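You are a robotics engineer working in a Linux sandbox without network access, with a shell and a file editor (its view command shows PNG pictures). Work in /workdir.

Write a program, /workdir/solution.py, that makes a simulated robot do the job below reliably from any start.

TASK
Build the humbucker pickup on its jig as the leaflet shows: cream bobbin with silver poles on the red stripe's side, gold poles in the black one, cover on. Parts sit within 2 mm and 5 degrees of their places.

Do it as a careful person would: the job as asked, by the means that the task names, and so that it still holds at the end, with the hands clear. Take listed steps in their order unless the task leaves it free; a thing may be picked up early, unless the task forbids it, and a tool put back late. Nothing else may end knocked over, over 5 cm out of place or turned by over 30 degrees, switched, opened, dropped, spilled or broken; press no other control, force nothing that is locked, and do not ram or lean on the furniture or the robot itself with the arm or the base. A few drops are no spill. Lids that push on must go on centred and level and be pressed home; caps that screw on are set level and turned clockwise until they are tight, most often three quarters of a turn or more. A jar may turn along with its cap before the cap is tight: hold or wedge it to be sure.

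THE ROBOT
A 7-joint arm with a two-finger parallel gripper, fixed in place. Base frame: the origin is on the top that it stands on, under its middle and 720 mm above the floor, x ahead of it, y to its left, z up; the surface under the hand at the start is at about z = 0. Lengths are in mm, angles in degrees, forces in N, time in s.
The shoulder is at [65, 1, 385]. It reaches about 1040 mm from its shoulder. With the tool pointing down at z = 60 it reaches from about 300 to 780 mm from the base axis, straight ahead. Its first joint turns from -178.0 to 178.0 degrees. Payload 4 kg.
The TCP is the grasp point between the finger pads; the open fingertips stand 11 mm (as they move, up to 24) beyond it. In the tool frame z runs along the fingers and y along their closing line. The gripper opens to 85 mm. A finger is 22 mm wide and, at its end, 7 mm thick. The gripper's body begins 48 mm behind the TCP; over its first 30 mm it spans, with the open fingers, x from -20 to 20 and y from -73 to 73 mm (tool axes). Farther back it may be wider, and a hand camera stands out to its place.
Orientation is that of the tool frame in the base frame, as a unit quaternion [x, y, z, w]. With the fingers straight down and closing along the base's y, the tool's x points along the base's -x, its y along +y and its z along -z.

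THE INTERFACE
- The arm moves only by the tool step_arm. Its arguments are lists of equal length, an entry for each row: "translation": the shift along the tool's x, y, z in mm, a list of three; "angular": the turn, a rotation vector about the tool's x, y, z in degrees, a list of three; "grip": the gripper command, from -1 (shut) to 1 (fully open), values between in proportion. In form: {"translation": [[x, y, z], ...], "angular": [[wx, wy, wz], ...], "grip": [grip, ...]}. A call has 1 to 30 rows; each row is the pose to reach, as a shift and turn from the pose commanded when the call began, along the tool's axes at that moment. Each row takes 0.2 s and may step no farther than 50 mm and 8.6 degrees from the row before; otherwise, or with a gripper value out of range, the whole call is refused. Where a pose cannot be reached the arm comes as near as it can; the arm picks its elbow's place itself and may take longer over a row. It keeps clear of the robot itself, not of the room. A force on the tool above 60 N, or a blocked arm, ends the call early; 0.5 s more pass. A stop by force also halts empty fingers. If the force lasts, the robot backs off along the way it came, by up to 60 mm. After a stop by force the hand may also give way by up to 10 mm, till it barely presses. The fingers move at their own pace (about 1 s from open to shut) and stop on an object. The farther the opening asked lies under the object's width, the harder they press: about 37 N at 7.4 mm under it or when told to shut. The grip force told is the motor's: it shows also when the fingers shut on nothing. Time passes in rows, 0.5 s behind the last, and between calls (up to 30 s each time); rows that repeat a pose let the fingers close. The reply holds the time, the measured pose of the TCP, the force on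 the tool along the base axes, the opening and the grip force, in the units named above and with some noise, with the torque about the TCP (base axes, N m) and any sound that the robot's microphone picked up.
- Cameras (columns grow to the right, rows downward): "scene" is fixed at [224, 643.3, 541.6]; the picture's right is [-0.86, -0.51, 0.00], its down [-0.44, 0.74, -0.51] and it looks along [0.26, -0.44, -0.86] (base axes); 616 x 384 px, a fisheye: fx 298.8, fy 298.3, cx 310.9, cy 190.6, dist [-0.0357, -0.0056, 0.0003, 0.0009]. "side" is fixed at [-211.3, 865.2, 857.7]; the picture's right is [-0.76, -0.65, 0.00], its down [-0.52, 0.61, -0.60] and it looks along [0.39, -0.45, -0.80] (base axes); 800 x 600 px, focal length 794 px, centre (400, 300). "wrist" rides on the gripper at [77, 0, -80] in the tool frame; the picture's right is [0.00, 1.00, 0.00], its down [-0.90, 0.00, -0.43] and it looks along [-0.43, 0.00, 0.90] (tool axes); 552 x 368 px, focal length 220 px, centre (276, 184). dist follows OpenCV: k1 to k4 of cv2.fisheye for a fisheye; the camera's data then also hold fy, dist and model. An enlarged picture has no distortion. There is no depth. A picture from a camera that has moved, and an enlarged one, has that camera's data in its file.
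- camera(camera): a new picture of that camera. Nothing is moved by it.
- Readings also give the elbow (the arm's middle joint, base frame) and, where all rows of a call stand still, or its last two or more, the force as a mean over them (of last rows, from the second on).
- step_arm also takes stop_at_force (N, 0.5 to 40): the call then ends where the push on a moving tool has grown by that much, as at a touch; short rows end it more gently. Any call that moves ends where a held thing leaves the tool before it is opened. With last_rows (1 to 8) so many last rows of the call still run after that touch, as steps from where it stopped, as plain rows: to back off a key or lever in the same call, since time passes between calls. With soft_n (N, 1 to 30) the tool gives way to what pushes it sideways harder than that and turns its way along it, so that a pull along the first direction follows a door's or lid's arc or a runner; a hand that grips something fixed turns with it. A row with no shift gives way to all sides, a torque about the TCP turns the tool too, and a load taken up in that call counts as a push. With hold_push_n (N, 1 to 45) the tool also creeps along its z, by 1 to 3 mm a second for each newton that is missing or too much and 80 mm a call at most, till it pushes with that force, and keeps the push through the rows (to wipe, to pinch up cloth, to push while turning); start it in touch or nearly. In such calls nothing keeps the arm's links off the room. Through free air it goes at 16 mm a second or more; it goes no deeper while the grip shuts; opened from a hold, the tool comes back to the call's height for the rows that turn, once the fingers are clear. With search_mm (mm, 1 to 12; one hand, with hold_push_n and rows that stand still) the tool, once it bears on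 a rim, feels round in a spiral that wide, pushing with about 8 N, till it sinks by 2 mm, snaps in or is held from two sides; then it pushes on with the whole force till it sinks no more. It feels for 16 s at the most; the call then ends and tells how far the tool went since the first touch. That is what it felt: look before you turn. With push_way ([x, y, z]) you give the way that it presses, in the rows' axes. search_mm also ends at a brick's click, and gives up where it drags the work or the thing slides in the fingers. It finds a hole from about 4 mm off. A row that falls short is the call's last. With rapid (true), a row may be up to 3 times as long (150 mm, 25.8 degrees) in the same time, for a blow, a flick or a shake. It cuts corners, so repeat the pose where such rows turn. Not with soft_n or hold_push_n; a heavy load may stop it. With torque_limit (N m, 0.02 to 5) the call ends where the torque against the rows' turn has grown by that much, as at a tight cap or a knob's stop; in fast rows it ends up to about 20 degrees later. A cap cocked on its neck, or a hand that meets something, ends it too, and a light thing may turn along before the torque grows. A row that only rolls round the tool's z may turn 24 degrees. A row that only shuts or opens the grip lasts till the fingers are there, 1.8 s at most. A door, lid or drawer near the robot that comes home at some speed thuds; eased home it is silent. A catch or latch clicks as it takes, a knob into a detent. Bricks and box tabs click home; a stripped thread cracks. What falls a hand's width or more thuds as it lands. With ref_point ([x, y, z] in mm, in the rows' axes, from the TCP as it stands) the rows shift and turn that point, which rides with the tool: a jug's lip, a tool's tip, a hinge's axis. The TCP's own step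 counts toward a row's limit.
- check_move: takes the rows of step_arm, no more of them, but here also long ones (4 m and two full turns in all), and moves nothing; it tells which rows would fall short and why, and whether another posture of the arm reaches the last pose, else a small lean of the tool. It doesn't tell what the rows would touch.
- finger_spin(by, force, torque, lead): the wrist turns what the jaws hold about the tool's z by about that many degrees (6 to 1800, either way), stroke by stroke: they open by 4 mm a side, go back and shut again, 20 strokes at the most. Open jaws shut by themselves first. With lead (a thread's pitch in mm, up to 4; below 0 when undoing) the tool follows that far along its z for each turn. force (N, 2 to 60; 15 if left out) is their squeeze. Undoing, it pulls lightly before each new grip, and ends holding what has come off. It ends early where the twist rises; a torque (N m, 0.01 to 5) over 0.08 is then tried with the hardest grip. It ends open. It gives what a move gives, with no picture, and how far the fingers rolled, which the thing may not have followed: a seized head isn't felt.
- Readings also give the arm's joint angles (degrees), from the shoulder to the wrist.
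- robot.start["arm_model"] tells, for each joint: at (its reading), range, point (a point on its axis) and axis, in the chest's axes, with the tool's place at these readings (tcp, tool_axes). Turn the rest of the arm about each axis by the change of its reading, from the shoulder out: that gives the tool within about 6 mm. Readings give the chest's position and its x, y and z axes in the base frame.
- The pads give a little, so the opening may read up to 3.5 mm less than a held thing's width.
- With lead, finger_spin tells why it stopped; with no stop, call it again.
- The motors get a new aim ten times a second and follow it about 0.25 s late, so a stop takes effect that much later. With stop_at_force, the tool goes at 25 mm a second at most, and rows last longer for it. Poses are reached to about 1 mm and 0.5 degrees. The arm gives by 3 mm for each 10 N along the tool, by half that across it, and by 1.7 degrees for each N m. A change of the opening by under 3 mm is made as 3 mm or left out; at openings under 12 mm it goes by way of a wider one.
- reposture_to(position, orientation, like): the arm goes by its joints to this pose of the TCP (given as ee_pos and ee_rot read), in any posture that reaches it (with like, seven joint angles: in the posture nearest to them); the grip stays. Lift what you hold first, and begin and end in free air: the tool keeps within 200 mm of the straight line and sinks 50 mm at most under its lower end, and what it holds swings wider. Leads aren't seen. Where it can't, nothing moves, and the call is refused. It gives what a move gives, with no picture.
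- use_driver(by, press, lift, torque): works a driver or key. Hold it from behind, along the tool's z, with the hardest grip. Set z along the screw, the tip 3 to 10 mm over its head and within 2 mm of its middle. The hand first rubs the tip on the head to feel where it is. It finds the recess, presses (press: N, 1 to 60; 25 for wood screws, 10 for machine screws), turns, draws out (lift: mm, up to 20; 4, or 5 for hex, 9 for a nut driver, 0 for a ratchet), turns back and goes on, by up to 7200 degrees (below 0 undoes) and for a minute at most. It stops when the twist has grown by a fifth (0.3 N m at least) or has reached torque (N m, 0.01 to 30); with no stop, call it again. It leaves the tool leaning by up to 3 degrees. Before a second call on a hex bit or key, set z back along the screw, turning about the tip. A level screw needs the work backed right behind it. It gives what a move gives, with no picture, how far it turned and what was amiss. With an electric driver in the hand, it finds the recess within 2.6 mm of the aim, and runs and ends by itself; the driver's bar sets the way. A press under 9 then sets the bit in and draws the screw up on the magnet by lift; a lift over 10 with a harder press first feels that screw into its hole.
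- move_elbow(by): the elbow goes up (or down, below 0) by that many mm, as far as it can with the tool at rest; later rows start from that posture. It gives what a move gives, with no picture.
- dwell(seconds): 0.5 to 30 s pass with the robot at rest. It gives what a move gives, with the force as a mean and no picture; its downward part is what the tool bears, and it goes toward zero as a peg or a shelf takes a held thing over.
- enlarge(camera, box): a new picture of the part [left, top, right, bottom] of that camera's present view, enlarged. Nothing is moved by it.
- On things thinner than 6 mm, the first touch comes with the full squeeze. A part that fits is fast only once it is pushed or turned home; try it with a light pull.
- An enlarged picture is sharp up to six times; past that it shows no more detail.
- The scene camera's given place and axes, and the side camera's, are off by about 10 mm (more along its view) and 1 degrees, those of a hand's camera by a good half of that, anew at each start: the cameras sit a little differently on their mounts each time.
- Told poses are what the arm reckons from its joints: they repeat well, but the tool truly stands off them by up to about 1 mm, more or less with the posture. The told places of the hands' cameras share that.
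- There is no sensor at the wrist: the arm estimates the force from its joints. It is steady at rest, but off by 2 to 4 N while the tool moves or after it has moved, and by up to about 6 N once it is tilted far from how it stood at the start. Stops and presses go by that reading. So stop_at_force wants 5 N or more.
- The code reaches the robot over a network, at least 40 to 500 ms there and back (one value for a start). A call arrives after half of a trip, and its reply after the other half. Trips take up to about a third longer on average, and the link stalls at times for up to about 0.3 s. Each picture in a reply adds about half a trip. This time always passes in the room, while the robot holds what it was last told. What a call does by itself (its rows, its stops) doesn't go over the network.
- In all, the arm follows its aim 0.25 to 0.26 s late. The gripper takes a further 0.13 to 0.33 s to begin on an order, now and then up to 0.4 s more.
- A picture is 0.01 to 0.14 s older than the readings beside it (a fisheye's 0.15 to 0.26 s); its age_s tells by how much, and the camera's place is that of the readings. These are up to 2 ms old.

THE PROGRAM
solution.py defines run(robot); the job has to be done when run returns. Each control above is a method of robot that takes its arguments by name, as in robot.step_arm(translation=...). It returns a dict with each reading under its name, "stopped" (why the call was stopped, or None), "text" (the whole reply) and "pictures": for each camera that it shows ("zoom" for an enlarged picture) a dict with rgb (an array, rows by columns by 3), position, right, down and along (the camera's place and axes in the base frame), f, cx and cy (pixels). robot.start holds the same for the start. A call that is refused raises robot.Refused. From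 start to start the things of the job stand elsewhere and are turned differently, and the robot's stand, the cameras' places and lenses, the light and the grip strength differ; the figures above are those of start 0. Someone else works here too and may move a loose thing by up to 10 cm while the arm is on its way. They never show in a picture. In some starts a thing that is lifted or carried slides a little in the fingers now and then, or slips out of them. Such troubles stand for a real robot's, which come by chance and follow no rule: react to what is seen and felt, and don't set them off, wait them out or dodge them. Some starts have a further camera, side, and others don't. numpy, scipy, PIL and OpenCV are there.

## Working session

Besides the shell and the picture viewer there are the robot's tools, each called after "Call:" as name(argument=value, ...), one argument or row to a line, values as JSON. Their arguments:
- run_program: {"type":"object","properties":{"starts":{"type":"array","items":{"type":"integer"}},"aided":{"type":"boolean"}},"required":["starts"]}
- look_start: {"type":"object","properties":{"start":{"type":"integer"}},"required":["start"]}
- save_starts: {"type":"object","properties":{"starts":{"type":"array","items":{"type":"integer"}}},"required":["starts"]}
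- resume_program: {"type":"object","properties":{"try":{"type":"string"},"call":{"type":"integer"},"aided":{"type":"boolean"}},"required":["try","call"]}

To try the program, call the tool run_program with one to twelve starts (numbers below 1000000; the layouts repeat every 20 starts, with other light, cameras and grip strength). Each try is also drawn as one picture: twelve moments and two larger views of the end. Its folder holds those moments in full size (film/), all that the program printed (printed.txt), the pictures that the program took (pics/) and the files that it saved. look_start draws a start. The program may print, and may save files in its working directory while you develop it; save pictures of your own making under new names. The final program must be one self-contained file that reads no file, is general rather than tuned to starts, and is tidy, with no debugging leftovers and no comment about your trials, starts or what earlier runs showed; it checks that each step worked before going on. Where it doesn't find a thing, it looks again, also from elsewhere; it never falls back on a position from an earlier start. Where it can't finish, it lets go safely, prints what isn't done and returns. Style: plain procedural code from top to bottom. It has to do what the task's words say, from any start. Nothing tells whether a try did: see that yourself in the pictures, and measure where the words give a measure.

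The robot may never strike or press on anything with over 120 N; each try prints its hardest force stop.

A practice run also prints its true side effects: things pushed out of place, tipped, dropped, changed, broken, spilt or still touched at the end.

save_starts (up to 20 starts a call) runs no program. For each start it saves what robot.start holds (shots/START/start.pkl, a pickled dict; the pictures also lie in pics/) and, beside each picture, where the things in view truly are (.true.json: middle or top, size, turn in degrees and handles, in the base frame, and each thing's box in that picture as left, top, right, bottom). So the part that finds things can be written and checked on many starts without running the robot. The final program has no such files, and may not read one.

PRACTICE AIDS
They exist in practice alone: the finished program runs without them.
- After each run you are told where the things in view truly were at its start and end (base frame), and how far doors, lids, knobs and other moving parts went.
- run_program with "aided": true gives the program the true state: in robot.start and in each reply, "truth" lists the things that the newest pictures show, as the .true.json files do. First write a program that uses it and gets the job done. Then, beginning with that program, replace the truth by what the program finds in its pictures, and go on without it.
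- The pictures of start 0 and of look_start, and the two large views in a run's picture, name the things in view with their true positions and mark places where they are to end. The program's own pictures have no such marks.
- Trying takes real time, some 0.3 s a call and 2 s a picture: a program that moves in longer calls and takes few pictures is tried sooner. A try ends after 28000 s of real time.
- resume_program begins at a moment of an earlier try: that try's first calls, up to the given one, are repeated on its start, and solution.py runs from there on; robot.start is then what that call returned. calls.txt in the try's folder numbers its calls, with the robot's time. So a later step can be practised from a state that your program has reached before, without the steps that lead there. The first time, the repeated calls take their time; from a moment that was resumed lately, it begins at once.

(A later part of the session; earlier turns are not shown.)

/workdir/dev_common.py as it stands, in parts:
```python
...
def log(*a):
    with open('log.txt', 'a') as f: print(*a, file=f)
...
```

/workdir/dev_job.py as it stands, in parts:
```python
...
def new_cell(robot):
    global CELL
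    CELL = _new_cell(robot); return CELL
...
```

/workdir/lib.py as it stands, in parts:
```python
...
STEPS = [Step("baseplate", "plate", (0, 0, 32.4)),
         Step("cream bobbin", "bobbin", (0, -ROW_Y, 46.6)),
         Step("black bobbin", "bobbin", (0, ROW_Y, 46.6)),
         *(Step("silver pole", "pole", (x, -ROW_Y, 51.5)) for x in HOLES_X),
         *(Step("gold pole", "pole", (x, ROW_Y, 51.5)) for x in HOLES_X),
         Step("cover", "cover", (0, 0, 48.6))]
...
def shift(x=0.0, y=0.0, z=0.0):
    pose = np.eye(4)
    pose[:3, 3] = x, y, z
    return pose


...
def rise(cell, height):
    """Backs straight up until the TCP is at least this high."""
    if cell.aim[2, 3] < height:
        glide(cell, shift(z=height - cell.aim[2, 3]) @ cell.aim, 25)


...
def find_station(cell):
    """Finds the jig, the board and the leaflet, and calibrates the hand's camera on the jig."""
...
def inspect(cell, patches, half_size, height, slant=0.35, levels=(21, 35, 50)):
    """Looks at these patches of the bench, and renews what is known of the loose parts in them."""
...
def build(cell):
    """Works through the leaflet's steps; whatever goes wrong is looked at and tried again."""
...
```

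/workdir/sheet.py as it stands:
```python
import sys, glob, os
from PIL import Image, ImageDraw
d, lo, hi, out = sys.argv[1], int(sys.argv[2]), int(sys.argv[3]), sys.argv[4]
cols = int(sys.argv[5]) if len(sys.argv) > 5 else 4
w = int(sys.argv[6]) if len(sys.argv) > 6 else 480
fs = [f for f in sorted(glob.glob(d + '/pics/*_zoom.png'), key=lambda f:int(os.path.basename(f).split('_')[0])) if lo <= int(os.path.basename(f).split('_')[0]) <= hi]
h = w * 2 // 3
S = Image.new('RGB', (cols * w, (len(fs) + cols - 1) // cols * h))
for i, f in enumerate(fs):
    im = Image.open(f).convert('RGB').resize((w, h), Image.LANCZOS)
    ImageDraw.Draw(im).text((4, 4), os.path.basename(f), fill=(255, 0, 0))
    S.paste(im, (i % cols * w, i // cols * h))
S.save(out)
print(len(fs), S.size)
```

View /workdir/v714a.png

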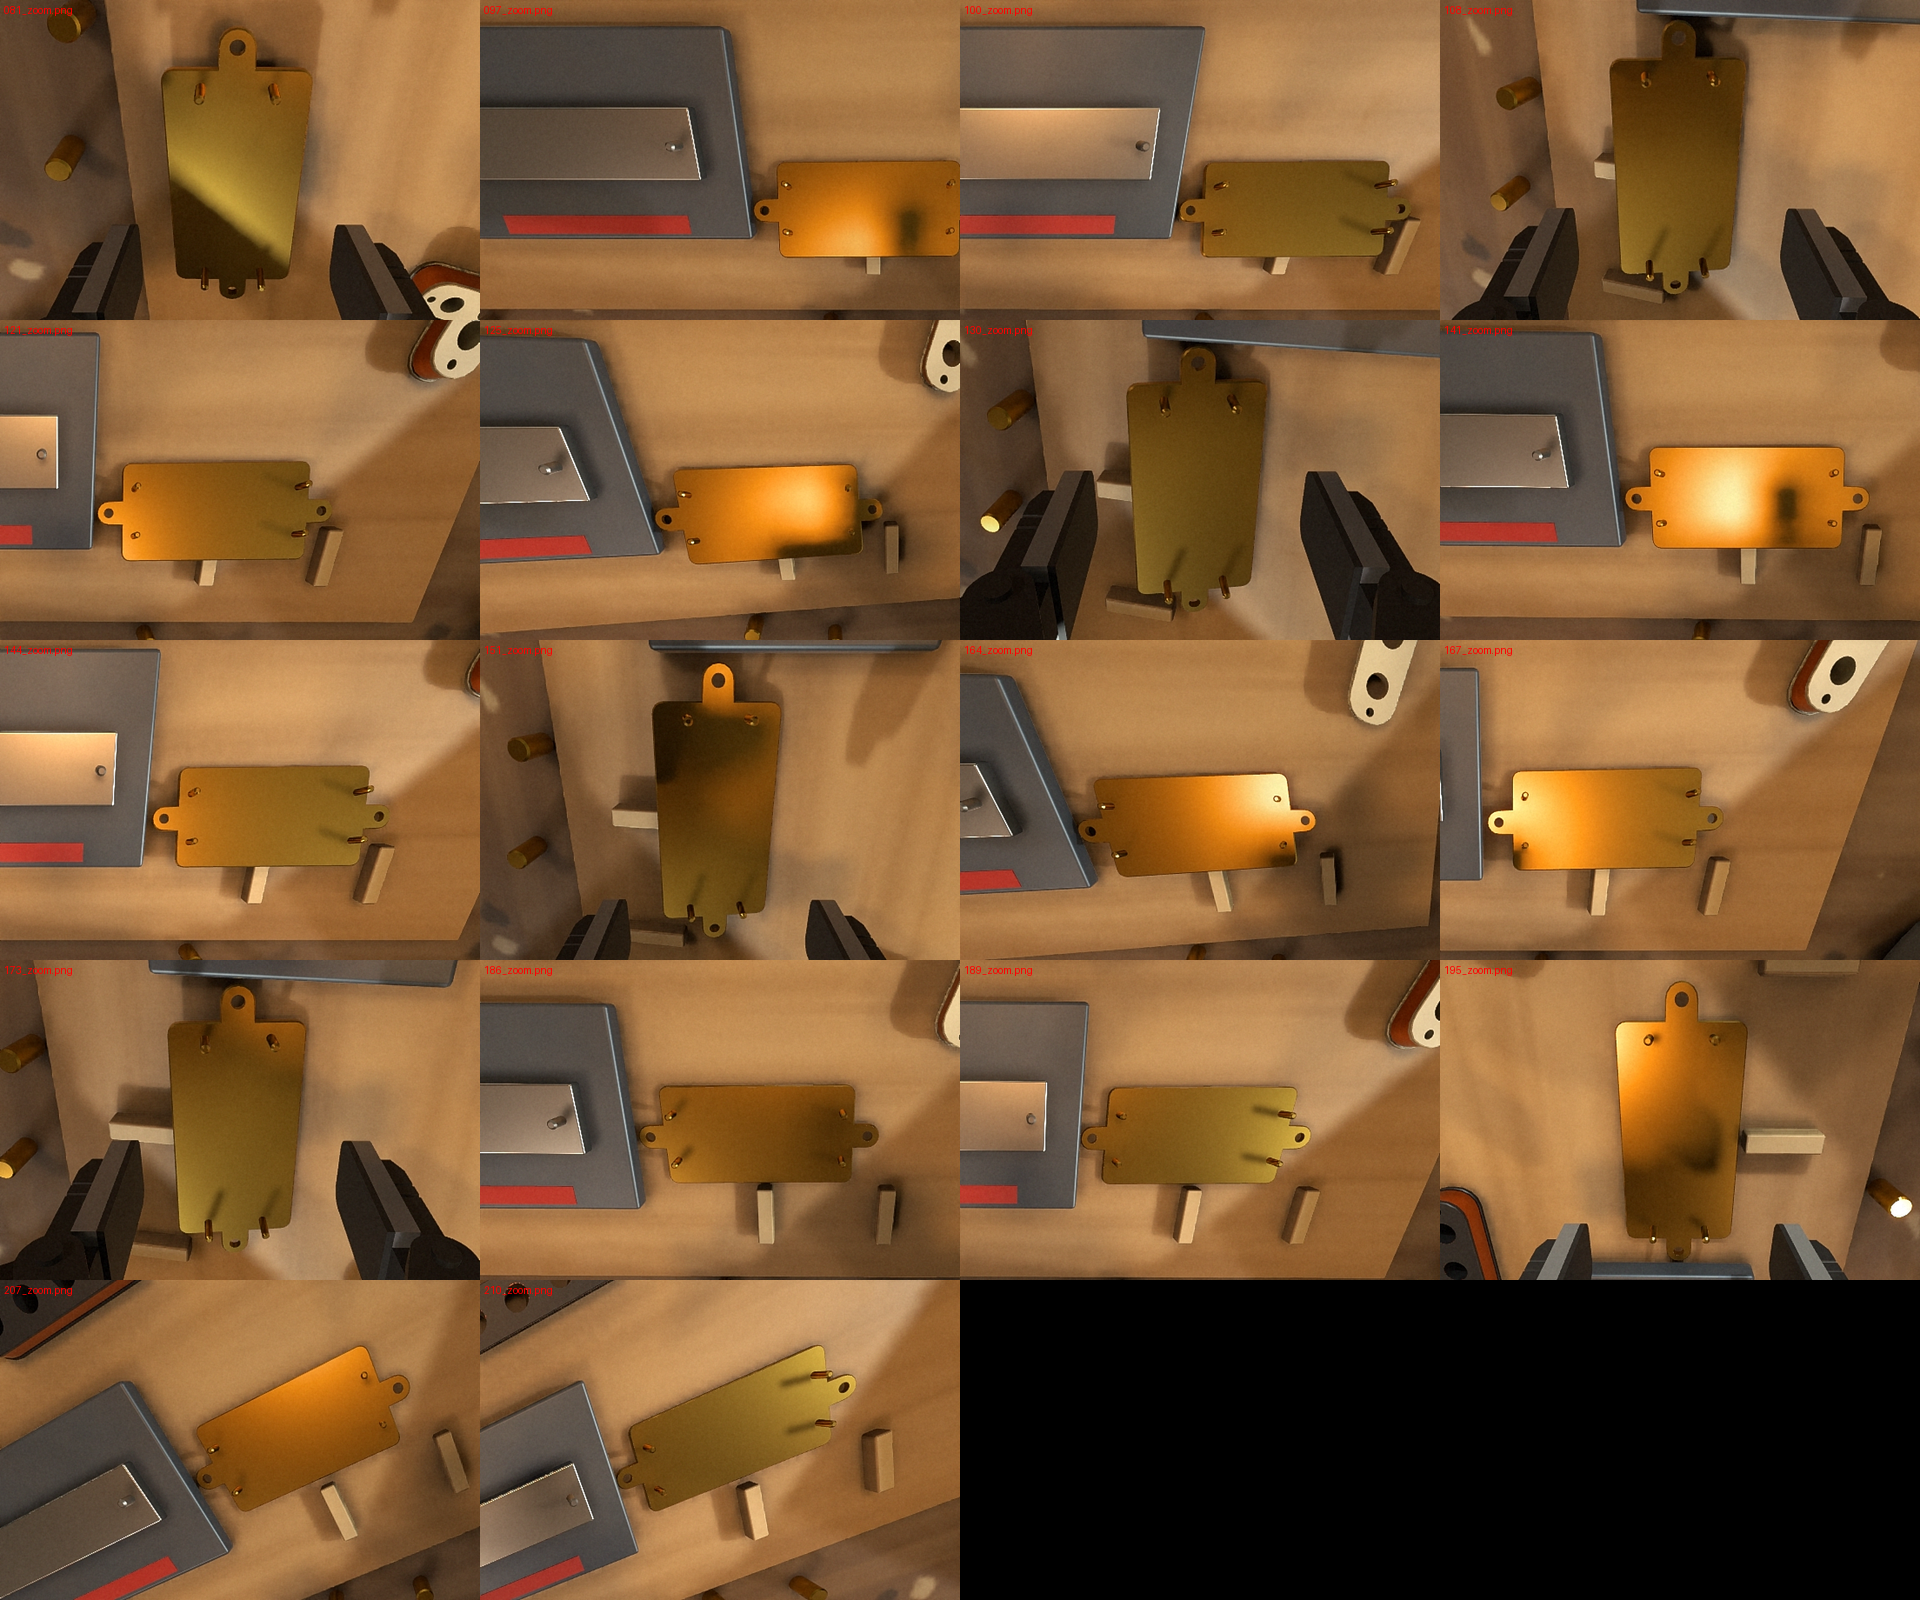

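```bash
cd /workdir && python3 sheet.py runs/028_start714 205 300 v714b.png 4 480; ls
```

```text
17 (1920, 1600)
__pycache__
build.sh
data.py
dev_common.py
dev_drop.py
dev_job.py
dev_side.py
dev_survey.py
dev_t.py
e1.py
ed.py
good_017.py
good_017_dev.py
good_022.py
good_024.py
good_027.py
ins.pkl
jd.py
lay.py
lg.sh
lib.py
m.png
m1.py
m2.py
m3.py
meas.py
mont.py
mv.py
mv2.py
pics
runs
seatf.pkl
seats.pkl
sheet.py
shots
solution.py
src
start0
t1.py
t10.py
t11.py
t12.py
t13.py
t14.py
t15.py
t16.py
t17.py
t18.py
t19.py
t2.py
t20.py
t21.py
t22.py
t23.py
t24.py
t25.py
t26.py
t27.py
t28.py
t29.py
t3.py
t4.py
t5.py
t6.py
t7.py
t8.py
t9.py
truth023.py
v714a.png
v714b.png
x1.npy
```

View /workdir/v714b.png

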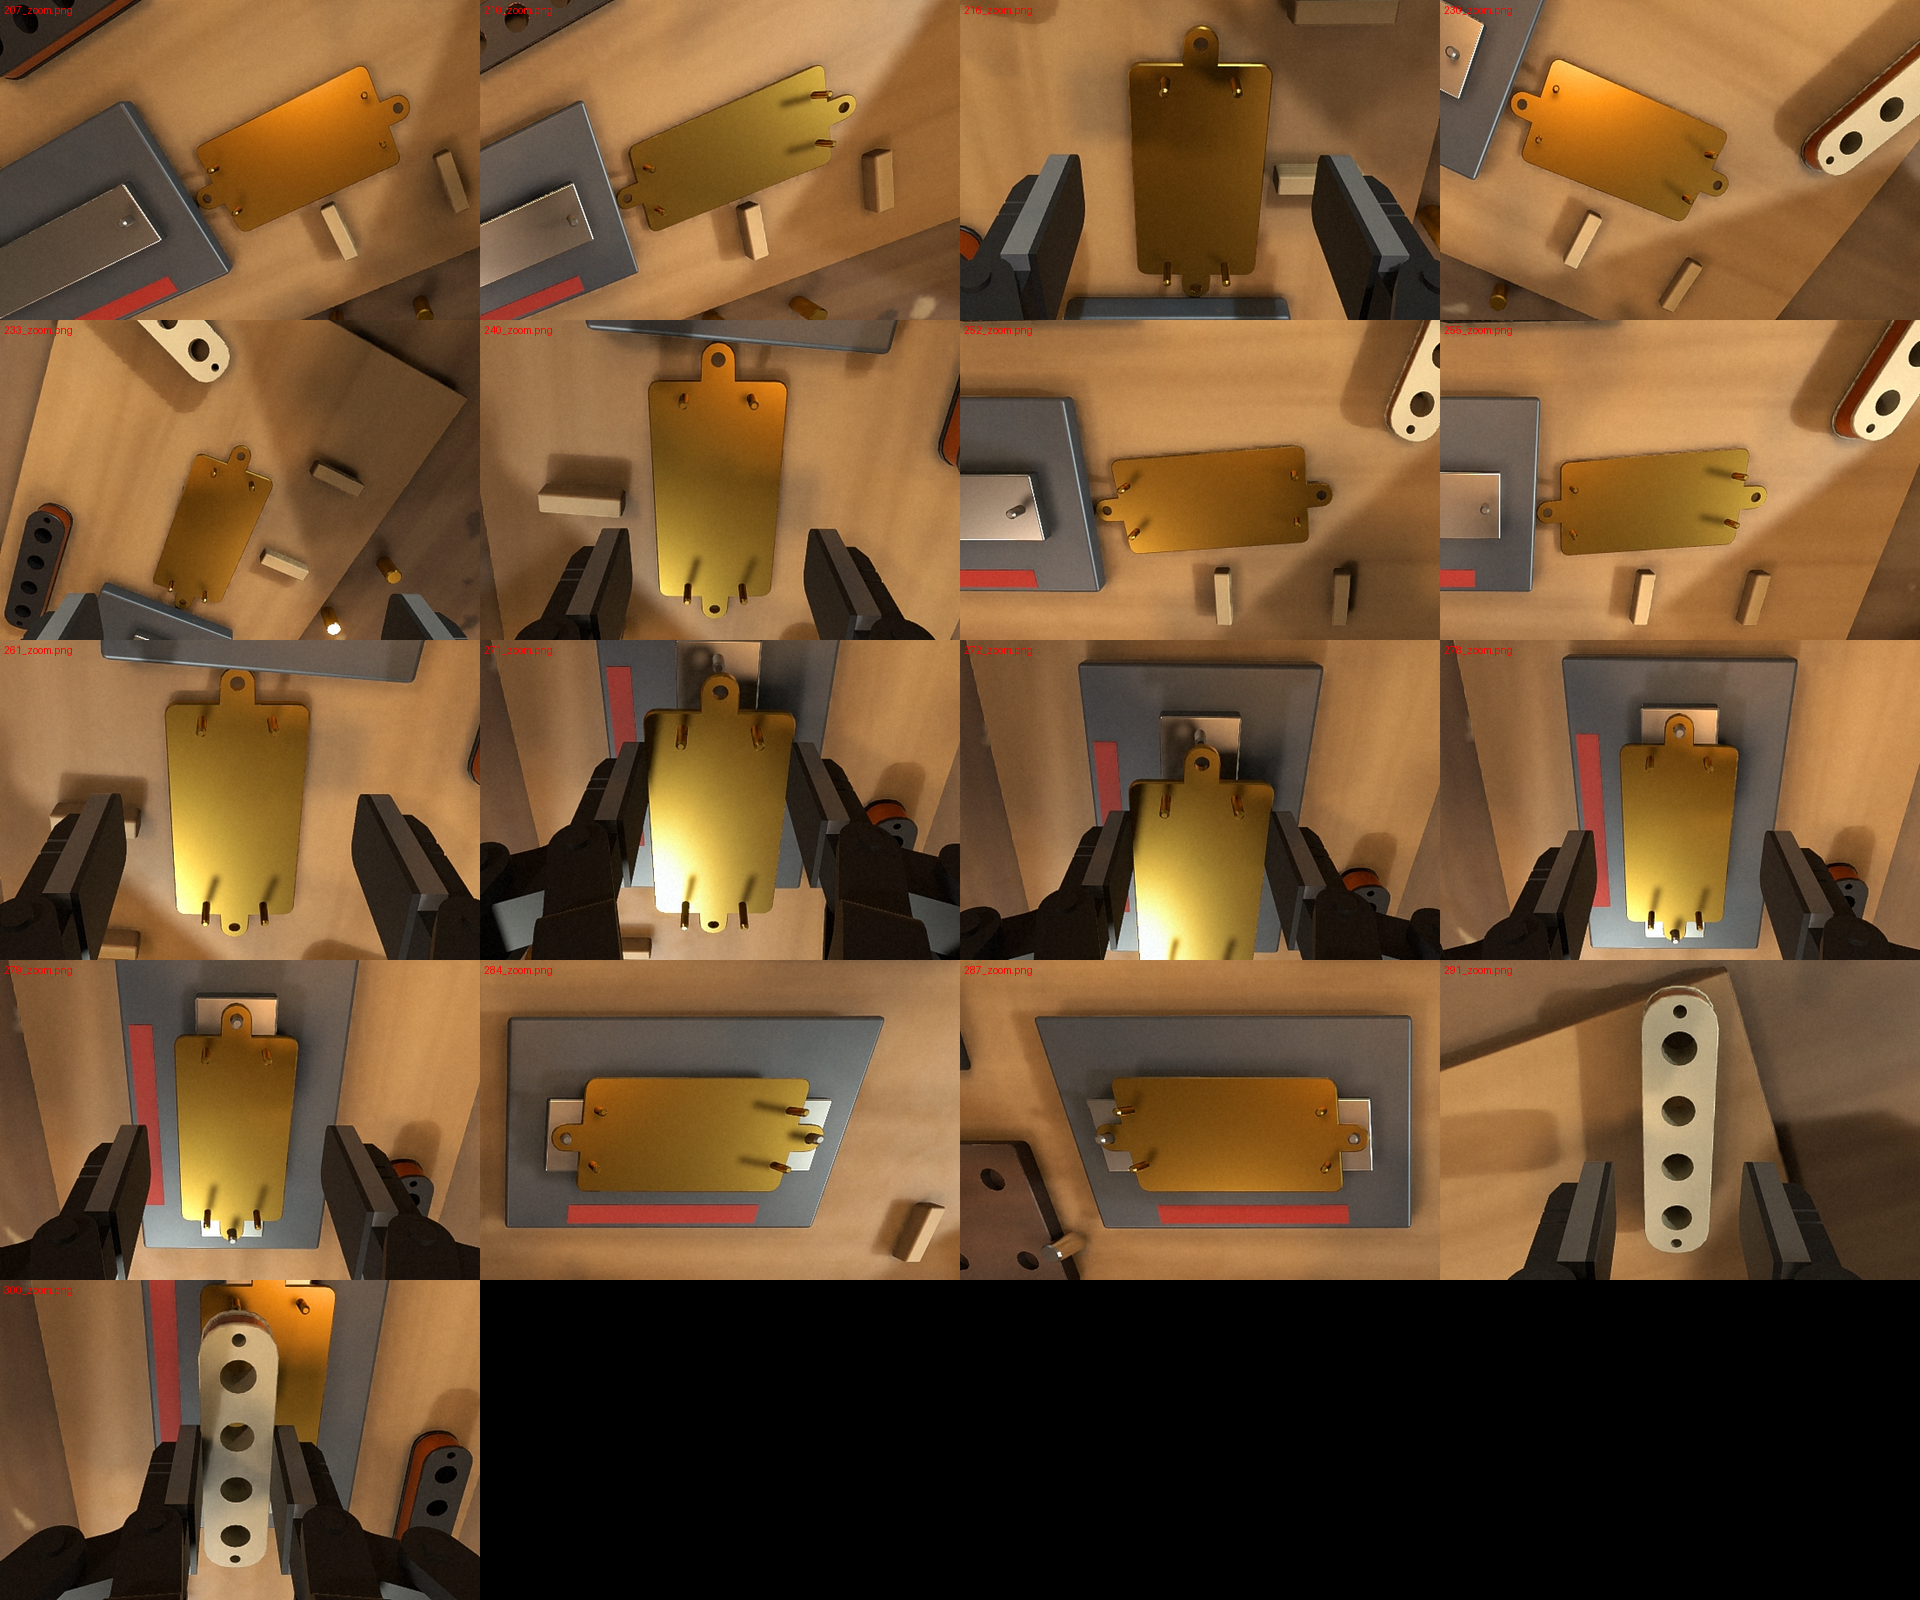

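```bash
cd /workdir; cat build.sh lg.sh dev_common.py dev_job.py dev_drop.py; ls src; grep -l "baseplate" runs/*/printed.txt | head -30; grep -h "baseplate" runs/*/printed.txt | sort | uniq -c
```

```text
#!/bin/bash
# build.sh [dev files...]: solution.py = src/* + dev files; lib.py = src/* alone
cd /workdir; cat src/*.py | python3 -c "import sys;print(sys.stdin.read().rstrip())" > lib.py; cat lib.py "$@" > solution.py; python3 -c "import solution"
#!/bin/bash
# lg.sh run [pattern]: short log
grep -v "^   send\|snap #\|     fit \|cpu [0-9]*)" /workdir/runs/$1/log.txt | cut -c1-${W:-200}

# ================================================================ dev hooks
import pickle, time, traceback
np.set_printoptions(precision=2, suppress=True, linewidth=200)
def log(*a):
    with open('log.txt', 'a') as f: print(*a, file=f)
def P(pose): return f"{pose[:3,3].round(1)} yaw {yaw_of(pose):.1f} tilt {tilt_of(pose):.1f}"
def pack(view):
    return dict(rgb=view.rgb.astype(np.uint8), told=view.told, pose=view.pose, tool=view.tool, opening=view.opening, focal=view.focal, centre=view.centre)
_send = send
def send(cell, poses, **options):
    s = _send(cell, poses, **options); r = cell.reading
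    log(f"   send n{len(poses)} t{r['clock']} {P(poses[-1])} err {(cell.tool[:3,3]-poses[-1][:3,3]).round(1)} F{r['force']} w{r['grip_width']} q{[round(a) for a in r['joint angles']]}", options or '', s or '')
    return s
_arm_can = arm_can
def arm_can(cell, poses):
    stride = int(np.ceil(len(poses) / 28))
    try: t = cell.robot.check_move(**as_rows(cell, poses[::-stride][::-1]))["text"]
    except cell.robot.Refused as e: t = f'fall short: refused {e}'
    if 'fall short' in t: log('   CHECK', P(poses[-1]), t[:260])
    return 'fall short' not in t

# ---- dev: log of the whole job
SHOTS = []; EVENTS = []; CTX = []
def truth_near(cell, name, point):
    best = None
    for t in cell.reading.get('truth', []) or []:
        if all(w in t['name'] for w in name.split()) and 'centre' in t:
            d = np.subtract(point, t['centre'])
            if best is None or norm(d) < norm(best[0]): best = d, t
    return '' if best is None else f" | off truth {best[0].round(1)} yaw {best[1].get('yaw')} tilt {best[1].get('tilt')}"
def PP(cell, part):
    return f"{part.name} q{part.quality:.2f} {P(part.pose @ turn(y=-90 * (part.shape == 'pole' and tilt_of(part.pose) > 45)))}{' LYING' * int(tilt_of(part.pose) > 45)}" + truth_near(cell, part.name, middle_of(part.shape, part.pose))
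_snap = snap
def snap(cell, corners):
    v = _snap(cell, corners); v.index = len(SHOTS)
    SHOTS.append(dict(pack(v), ctx=list(CTX), truth=cell.reading.get('truth')))
    log(f"   snap #{v.index} {CTX[-1:]} f{v.focal[0]:.0f}")
    return v
_fit = fit
def fit(shape, guess, views, spread, reaches, frame=None, hidden=None):
    pose, q = _fit(shape, guess, views, spread, reaches, frame, hidden)
    if CTX and CTX[-1] in LOGGED_FITS:
        log(f"     fit {shape if isinstance(shape, str) else 'assembly'} #{[v.index for v in views]} q{q:.2f} moved {to_vector(inv(guess) @ pose)}")
        EVENTS.append(dict(ctx=CTX[-1], shape=shape, guess=guess, pose=pose, q=q, views=[v.index for v in views]))
    return pose, q
LOGGED_FITS = {'confirm', 'measure_in_hand', 'fit_jig', 'seen_at_seat', 'off_centre'}
def traced(name, after=None):
    f = globals().get(name)
    if f is None: return
    def g(cell, *a, **k):
        CTX.append(name); t0 = time.process_time()
        log(f"{' ' * (len(CTX) - 1)}> {name} t{cell.reading['clock']}", *[x.name if hasattr(x, 'name') else x for x in a if hasattr(x, 'name') or isinstance(x, str)])
        try:
            r = f(cell, *a, **k)
        except Trouble as e:
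            log(f"{' ' * (len(CTX) - 1)}! {name}: {e}"); raise
        finally:
            CTX.pop()
        if after: after(cell, r, *a)
        if time.process_time() - t0 > 3: log(f"{' ' * len(CTX)}  ({name} cpu {time.process_time() - t0:.0f})")
        return r
    globals()[name] = g
def show_loose(cell, *_):
    for p in sorted(cell.loose, key=lambda p: p.name): log('    loose', PP(cell, p))
traced('find_station', lambda c, r: log('station', P(c.jig), '| board', P(inv(c.jig) @ c.board), '| leaflet', P(inv(c.jig) @ c.leaflet), '| mount', to_vector(c.mount), truth_near(c, 'jig', apply(c.jig, (0, 0, 24)))))
traced('inspect', show_loose)
traced('lower_in', lambda c, r, plan, seat: log('    lowered', r, '', 'play', plan.play, 'off', (inv(seat) @ c.tool @ c.held.in_hand)[:3, 3]))
traced('off_centre', lambda c, r, *_: log('    off centre', c.jig[:2, :2].T @ r, 'tool', P(c.tool)))
traced('confirm', lambda c, r, p: log('    confirmed', PP(c, p)))
traced('measure_in_hand', lambda c, r: log('    in hand', r, to_vector(c.held.in_hand @ turn(x=180)), PP(c, c.held)))
traced('fit_jig', lambda c, r, *_: log('    jig', r, P(c.jig), truth_near(c, 'jig', apply(c.jig, (0, 0, 24)))))
traced('seen_at_seat', lambda c, r, s, *_: log('    at seat', None if r is None else f'{to_vector(inv(seat_of(c, s)) @ r.pose)} ' + PP(c, r)))
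for _name in 'survey pick insert set_down try_step clear_up let_go look_closely look_for examine look_at_jig press_home'.split(): traced(_name)
_travel = travel
def travel(cell, plans):
    plan = _travel(cell, plans)
    extra = {k: (round(float(v), 1) if not isinstance(v, (bool, np.bool_)) else v) for k, v in vars(plan).items() if np.ndim(v) == 0}
    if CTX[-1:] != ['inspect'] and CTX[-1:] != ['find_station']: log('    plan', extra, 'goal', P(plan.goal))
    return plan
_new_cell = new_cell
def new_cell(robot):
    global CELL
    CELL = _new_cell(robot); return CELL
_run = run
def run(robot):
    try: _run(robot)
    except Exception: log(traceback.format_exc()); print('CRASH')
    c = CELL
    log('END t', c.reading['clock'], 'cpu', round(time.process_time()), 'built', len(c.built), 'shots', len(SHOTS))
    pickle.dump(dict(shots=SHOTS, events=EVENTS, jig=c.jig, board=c.board, leaflet=c.leaflet, mount=c.mount), open('job.pkl', 'wb'))

# ---- dev: let go of parts on the way, to practise the recovery
DROPPED = set(); RNG = None
_insert2 = insert
def insert(cell, step):
    global RNG
    if RNG is None: RNG = np.random.default_rng(int(abs(cell.jig[0, 3]) * 1000))
    if step not in DROPPED and RNG.random() < DROP_SHARE[step.shape]:
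        DROPPED.add(step)
        plans = placings(cell, cell.held, cell.held.in_hand, seat_of(cell, step))
        rows = route(cell, plans[0].stop) if plans else None
        if rows:
            rows = [cell.aim] * 2 + rows + [rows[-1]] * 3
            k = int(RNG.integers(1, len(rows) - 2))
            if k > 17: send(cell, rows[:k - 5]); rows = rows[k - 5:]; k = 5
            args = as_rows(cell, rows[:k + 3]); w = SIZE[step.shape][1]
            args['grip'][k:] = [2 * (w + 4) / 85 - 1] * 3
            note(cell, cell.robot.step_arm(**args)); cell.aim, cell.readings = cell.tool, 1
            send(cell, [cell.aim] * 5)
            log('DROP', step.name, 'at', P(inv(cell.board) @ cell.tool), 'w', cell.reading['grip_width'])
            raise Trouble('test drop')
    DROPPED.add(step)
    return _insert2(cell, step)
DROP_SHARE = dict(plate=0.8, bobbin=0.8, pole=0.8, cover=0.8)
1_geometry.py
2_outlines.py
3_vision.py
4_room.py
5_motion.py
6_station.py
7_parts.py
8_planning.py
9_job.py
runs/002_start0/printed.txt
runs/011_start13/printed.txt
runs/013_start3/printed.txt
runs/018_start209/printed.txt
runs/019_start301/printed.txt
runs/019_start310/printed.txt
runs/020_start310/printed.txt
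runs/025_start509/printed.txt
runs/025_start515/printed.txt
runs/028_start714/printed.txt
      2 Stopped: the baseplate could not be fitted. Not fitted: baseplate, cream bobbin, black bobbin, silver pole, silver pole, silver pole, silver pole, gold pole, gold pole, gold pole, gold pole, cover.
      1 Stopped: the jig was not found. Not fitted: baseplate, cream bobbin, black bobbin, silver pole, silver pole, silver pole, silver pole, gold pole, gold pole, gold pole, gold pole, cover.
      1 Trying again: no baseplate was found.
      9 Trying again: the baseplate is not in the fingers.
      1 Trying again: the baseplate is not seen at its seat.
      8 Trying again: the baseplate is not where it was seen.
      1 [{'name': 'brass baseplate', 'centre': [130.0, 305.0, 25.0], 'size': [113.0, 46.0, 13.0], 'yaw': -90.0, 'tilt': 0, 'foot_top_z': [18.0, 31.0]}, {'name': 'wound cream bobbin', 'centre': [195.0, 305.0, 16.0], 'size': [86.0, 21.0, 14.0], 'yaw': -90.0, 'tilt': 0, 'foot_top_z': [9.0, 23.0]}, {'name': 'wound black bobbin', 'centre': [270.0, 266.0, 16.0], 'size': [86.0, 21.0, 14.0], 'yaw': 102.0, 'tilt': 0, 'foot_top_z': [9.0, 23.0]}, {'name': 'silver pole piece', 'centre': [117.0, 699.0, 23.0], 'size': [10.0, 10.0, 19.0], 'yaw': -90.0, 'tilt': 0, 'foot_top_z': [13.0, 32.0]}, {'name': 'silver pole piece', 'centre': [193.0, 579.0, 19.0], 'size': [10.0, 10.0, 19.0], 'yaw': 45.0, 'tilt': 0, 'foot_top_z': [9.0, 28.0]}, {'name': 'silver pole piece', 'centre': [100.0, 534.0, 19.0], 'size': [10.0, 10.0, 19.0], 'yaw': 59.0, 'tilt': 0, 'foot_top_z': [9.0, 28.0]}, {'name': 'silver pole piece', 'centre': [85.0, 611.0, 10.0], 'size': [10.0, 10.0, 19.0], 'yaw': 101.0, 'tilt': 0, 'foot_top_z': [0.0, 19.0]}, {'name': 'gold pole piece', 'centre': [194.0, 609.0, 19.0], 'size': [10.0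, 10.0, 19.0], 'yaw': 103.0, 'tilt': 0, 'foot_top_z': [9.0, 28.0]}, {'name': 'gold pole piece', 'centre': [220.0, 618.0, 19.0], 'size': [10.0, 10.0, 19.0], 'yaw': 8.0, 'tilt': 0, 'foot_top_z': [9.0, 28.0]}, {'name': 'gold pole piece', 'centre': [73.0, 370.0, 10.0], 'size': [10.0, 10.0, 19.0], 'yaw': -168.0, 'tilt': 0, 'foot_top_z': [0.0, 19.0]}, {'name': 'gold pole piece', 'centre': [78.0, 322.0, 10.0], 'size': [10.0, 10.0, 19.0], 'yaw': 28.0, 'tilt': 0, 'foot_top_z': [0.0, 19.0]}, {'name': 'black pickup cover', 'centre': [241.0, 692.0, 17.0], 'size': [91.0, 48.0, 16.0], 'yaw': -132.0, 'tilt': 0, 'foot_top_z': [9.0, 25.0]}, {'name': 'pickup jig', 'centre': [180.0, 470.0, 24.0], 'size': [150.0, 90.0, 29.0], 'yaw': -90.0, 'tilt': 0, 'foot_top_z': [9.0, 38.0]}, {'name': 'pickup parts board', 'centre': [190.0, 470.0, 9.0], 'size': [520.0, 200.0, 18.0], 'yaw': -90.0, 'tilt': 0, 'foot_top_z': [0.0, 18.0]}]
      1 {'stopped': None, 'text': "would fall short: row 2 (row 2: the arm would meet the robot's body; short by 786.0 mm and 0.0 degrees; no clear posture reaches the last pose from here)", 'would fall short': "row 2 (row 2: the arm would meet the robot's body; short by 786.0 mm and 0.0 degrees; no clear posture reaches the last pose from here)", 'truth': [{'name': 'brass baseplate', 'centre': [130.0, 305.0, 25.0], 'size': [113.0, 46.0, 13.0], 'yaw': -90.0, 'tilt': 0, 'foot_top_z': [18.0, 31.0]}, {'name': 'wound cream bobbin', 'centre': [195.0, 305.0, 16.0], 'size': [86.0, 21.0, 14.0], 'yaw': -90.0, 'tilt': 0, 'foot_top_z': [9.0, 23.0]}, {'name': 'wound black bobbin', 'centre': [270.0, 266.0, 16.0], 'size': [86.0, 21.0, 14.0], 'yaw': 102.0, 'tilt': 0, 'foot_top_z': [9.0, 23.0]}, {'name': 'silver pole piece', 'centre': [117.0, 699.0, 23.0], 'size': [10.0, 10.0, 19.0], 'yaw':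 -90.0, 'tilt': 0, 'foot_top_z': [13.0, 32.0]}, {'name': 'silver pole piece', 'centre': [193.0, 579.0, 19.0], 'size': [10.0, 10.0, 19.0], 'yaw': 45.0, 'tilt': 0, 'foot_top_z': [9.0, 28.0]}, {'name': 'silver pole piece', 'centre': [100.0, 534.0, 19.0], 'size': [10.0, 10.0, 19.0], 'yaw': 59.0, 'tilt': 0, 'foot_top_z': [9.0, 28.0]}, {'name': 'silver pole piece', 'centre': [85.0, 611.0, 10.0], 'size': [10.0, 10.0, 19.0], 'yaw': 101.0, 'tilt': 0, 'foot_top_z': [0.0, 19.0]}, {'name': 'gold pole piece', 'centre': [194.0, 609.0, 19.0], 'size': [10.0, 10.0, 19.0], 'yaw': 103.0, 'tilt': 0, 'foot_top_z': [9.0, 28.0]}, {'name': 'gold pole piece', 'centre': [220.0, 618.0, 19.0], 'size': [10.0, 10.0, 19.0], 'yaw': 8.0, 'tilt': 0, 'foot_top_z': [9.0, 28.0]}, {'name': 'gold pole piece', 'centre': [73.0, 370.0, 10.0], 'size': [10.0, 10.0, 19.0], 'yaw': -168.0, 'tilt': 0, 'foot_top_z': [0.0, 19.0]}, {'name': 'gold pole piece', 'centre': [78.0, 322.0, 10.0], 'size': [10.0, 10.0, 19.0], 'yaw': 28.0, 'tilt': 0, 'foot_top_z': [0.0, 19.0]}, {'name': 'black pickup cover', 'centre': [241.0, 692.0, 17.0], 'size': [91.0, 48.0, 16.0], 'yaw': -132.0, 'tilt': 0, 'foot_top_z': [9.0, 25.0]}, {'name': 'pickup jig', 'centre': [180.0, 470.0, 24.0], 'size': [150.0, 90.0, 29.0], 'yaw': -90.0, 'tilt': 0, 'foot_top_z': [9.0, 38.0]}, {'name': 'pickup parts board', 'centre': [190.0, 470.0, 9.0], 'size': [520.0, 200.0, 18.0], 'yaw': -90.0, 'tilt': 0, 'foot_top_z': [0.0, 18.0]}], 'pictures': {}}
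```

```bash
cd /workdir && for d in runs/02[2-8]_*; do n=$(grep -c "Trying" $d/printed.txt $d/log.txt 2>/dev/null | awk -F: '{s+=$2} END{print s}'); [ "$n" != "0" ] && { echo "== $d"; cat $d/printed.txt | grep Trying | cut -c1-110 | uniq -c; }; done
```

```text
== runs/022_start219
      1 Trying again: a move was stopped: stopped in row 5: the held thing left the tool; the commanded pose is now th
      1 Trying again: the gold pole is not where it was seen.
      1 Trying again: the silver pole is not where it was seen.
== runs/023_start401
      1 Trying again: the black bobbin is not where it was seen.
== runs/023_start403
      1 Trying again: the cream bobbin is not where it was seen.
== runs/023_start405
      1 Trying again: the black bobbin is not in the fingers.
      1 Trying again: no free way was found.
      1 Trying again: the silver pole is not where it was seen.
== runs/023_start407
      1 Trying again: a move was stopped: stopped in row 13: the held thing left the tool; the commanded pose is now t
      1 Trying again: the gold pole is not where it was seen.
      1 Trying again: a move was stopped: stopped in row 1: the held thing left the tool; the commanded pose is now th
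      1 Trying again: the gold pole is not in the fingers.
== runs/023_start409
      1 Trying again: a move was stopped: stopped in row 13: the held thing left the tool; the commanded pose is now t
== runs/023_start411
      1 Trying again: a move was stopped: stopped in row 7: the held thing left the tool; the commanded pose is now th
== runs/024_start412
      1 Trying again: the gold pole is not in the fingers.
== runs/024_start415
      1 Trying again: the gold pole is not where it was seen.
== runs/024_start416
      1 Trying again: the cream bobbin is not where it was seen.
== runs/024_start418
      1 Trying again: a move was stopped: stopped in row 7: the held thing left the tool; the commanded pose is now th
      1 Trying again: a move was stopped: stopped in row 3: the held thing left the tool; the commanded pose is now th
== runs/025_start501
      1 Trying again: the black bobbin is not in the fingers.
      1 Trying again: a move was stopped: stopped in row 5: the held thing left the tool; the commanded pose is now th
== runs/025_start505
      1 Trying again: a move was stopped: stopped in row 20: the held thing left the tool; the commanded pose is now t
      1 Trying again: the cover is not where it was seen.
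== runs/025_start509
      1 Trying again: no baseplate was found.
== runs/025_start513
      1 Trying again: the silver pole is not where it was seen.
      1 Trying again: a move was stopped: stopped in row 7: the held thing left the tool; the commanded pose is now th
      1 Trying again: a move was stopped: stopped in row 3: the held thing left the tool; the commanded pose is now th
== runs/025_start515
      1 Trying again: the baseplate is not in the fingers.
      1 Trying again: a move was stopped: stopped in row 11: the held thing left the tool; the commanded pose is now t
      1 Trying again: the baseplate is not in the fingers.
      1 Trying again: a move was stopped: stopped in row 20: the held thing left the tool; the commanded pose is now t
== runs/025_start519
      1 Trying again: a move was stopped: stopped in row 8: the held thing left the tool; the commanded pose is now th
== runs/026_start601
      1 Trying again: the black bobbin is not where it was seen.
      1 Trying again: a move was stopped: stopped in row 19: the held thing left the tool; the commanded pose is now t
== runs/026_start605
      1 Trying again: the black bobbin is not in the fingers.
== runs/026_start613
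      1 Trying again: a move was stopped: stopped in row 20: the held thing left the tool; the commanded pose is now t
== runs/027_start623
      1 Trying again: a move was stopped: stopped in row 12: the held thing left the tool; the commanded pose is now t
== runs/028_start700
      1 Trying again: the black bobbin is not where it was seen.
      1 Trying again: a move was stopped: stopped in row 20: the held thing left the tool; the commanded pose is now t
== runs/028_start701
      1 Trying again: the cover is not seated.
== runs/028_start714
      1 Trying again: a move was stopped: stopped in row 7: the held thing left the tool; the commanded pose is now th
      7 Trying again: the baseplate is not in the fingers.
== runs/028_start715
      1 Trying again: the cover does not go in.
```

```bash
cd /workdir && cat > dev_plate.py <<'EOF'

# ---- dev: only the baseplate step, from a resumed state
def run(robot):
    pictures = dict(robot.start.get('pictures') or {})
    log('start pictures', list(pictures))
    for name in ('wrist', 'scene'):
        if name not in pictures: pictures.update(robot.camera(camera=name)['pictures'])
    robot.start['pictures'] = pictures
    cell = new_cell(robot)
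    try:
        find_station(cell)
        del STEPS[1:]
        inspect(cell, [cell.board @ shift(150, -30, 15)], (105, 92), 250, 0.35, (21,))
        build(cell)
    except Exception: log(traceback.format_exc())
    rise(cell, 180)
EOF
./build.sh dev_common.py dev_job.py dev_plate.py
```

```text
(no output)
```

Call:
resume_program(
  try="028_start714",
  call=84,
  aided=true,
)

```text
start 714: the program ran to its end; ended at 742 s after 371 calls; force stops 0; side effects: none; picture: runs/029_start714/film.png
truly, at the start (base frame, mm): brass baseplate middle [124.0, -237.0, 25.0], turned 135.0 degrees; wound cream bobbin middle [-8.0, -275.0, 16.0], turned -154.0 degrees; wound black bobbin middle [97.0, -400.0, 16.0], turned -44.0 degrees; silver pole piece middle [445.0, -488.0, 10.0], turned 10.0 degrees; silver pole piece middle [320.0, -544.0, 19.0], turned -78.0 degrees; silver pole piece middle [314.0, -420.0, 19.0], turned 99.0 degrees; silver pole piece middle [346.0, -385.0, 10.0], turned -130.0 degrees; gold pole piece middle [397.0, -445.0, 10.0], turned -78.0 degrees; gold pole piece middle [327.0, -603.0, 19.0], turned 69.0 degrees; gold pole piece middle [199.0, -241.0, 10.0], turned -10.0 degrees; gold pole piece middle [173.0, -198.0, 10.0], turned -115.0 degrees; black pickup cover middle [250.0, -537.0, 17.0], turned 39.0 degrees; pickup leaflet middle [-57.0, -490.0, 133.0], turned 134.0 degrees; pickup jig middle [205.0, -389.0, 24.0], turned 135.0 degrees; pickup parts board middle [198.0, -396.0, 9.0], turned 135.0 degrees; blue flannel middle [-199.0, -197.0, 17.0], its own corners [[-126.0, -228.0, 1.0], [-166.0, -126.0, 2.0], [-283.0, -145.0, 7.0], [-194.0, -306.0, 3.0]], 30% lying open
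truly, at the end (base frame, mm): brass baseplate middle [204.0, -391.0, 36.0], turned -46.0 degrees; wound cream bobbin middle [-8.0, -275.0, 16.0], turned -154.0 degrees; wound black bobbin middle [97.0, -400.0, 16.0], turned -44.0 degrees; silver pole piece middle [445.0, -488.0, 10.0], turned 10.0 degrees; silver pole piece middle [320.0, -545.0, 19.0], turned -78.0 degrees; silver pole piece middle [314.0, -420.0, 19.0], turned 99.0 degrees; silver pole piece middle [346.0, -385.0, 10.0], turned -130.0 degrees; gold pole piece middle [397.0, -445.0, 10.0], turned -78.0 degrees; gold pole piece middle [327.0, -603.0, 19.0], turned 69.0 degrees; gold pole piece middle [199.0, -241.0, 10.0], turned -10.0 degrees; gold pole piece middle [173.0, -198.0, 10.0], turned -115.0 degrees; black pickup cover middle [250.0, -537.0, 17.0], turned 39.0 degrees; pickup jig middle [204.0, -390.0, 24.0], turned 134.0 degrees; pickup parts board middle [198.0, -396.0, 9.0], turned 135.0 degrees; pickup leaflet middle [-57.0, -490.0, 133.0], turned 134.0 degrees; blue flannel middle [-199.0, -197.0, 17.0], its own corners [[-126.0, -228.0, 1.0], [-166.0, -126.0, 2.0], [-283.0, -145.0, 7.0], [-194.0, -306.0, 3.0]], 30% lying open
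Trying again: the baseplate is not in the fingers.
Trying again: the baseplate is not in the fingers.
Trying again: the baseplate is not in the fingers.
Trying again: the baseplate is not in the fingers.
Trying again: the baseplate is not in the fingers.
Trying again: the baseplate is not in the fingers.
Trying again: the baseplate is not in the fingers.
```

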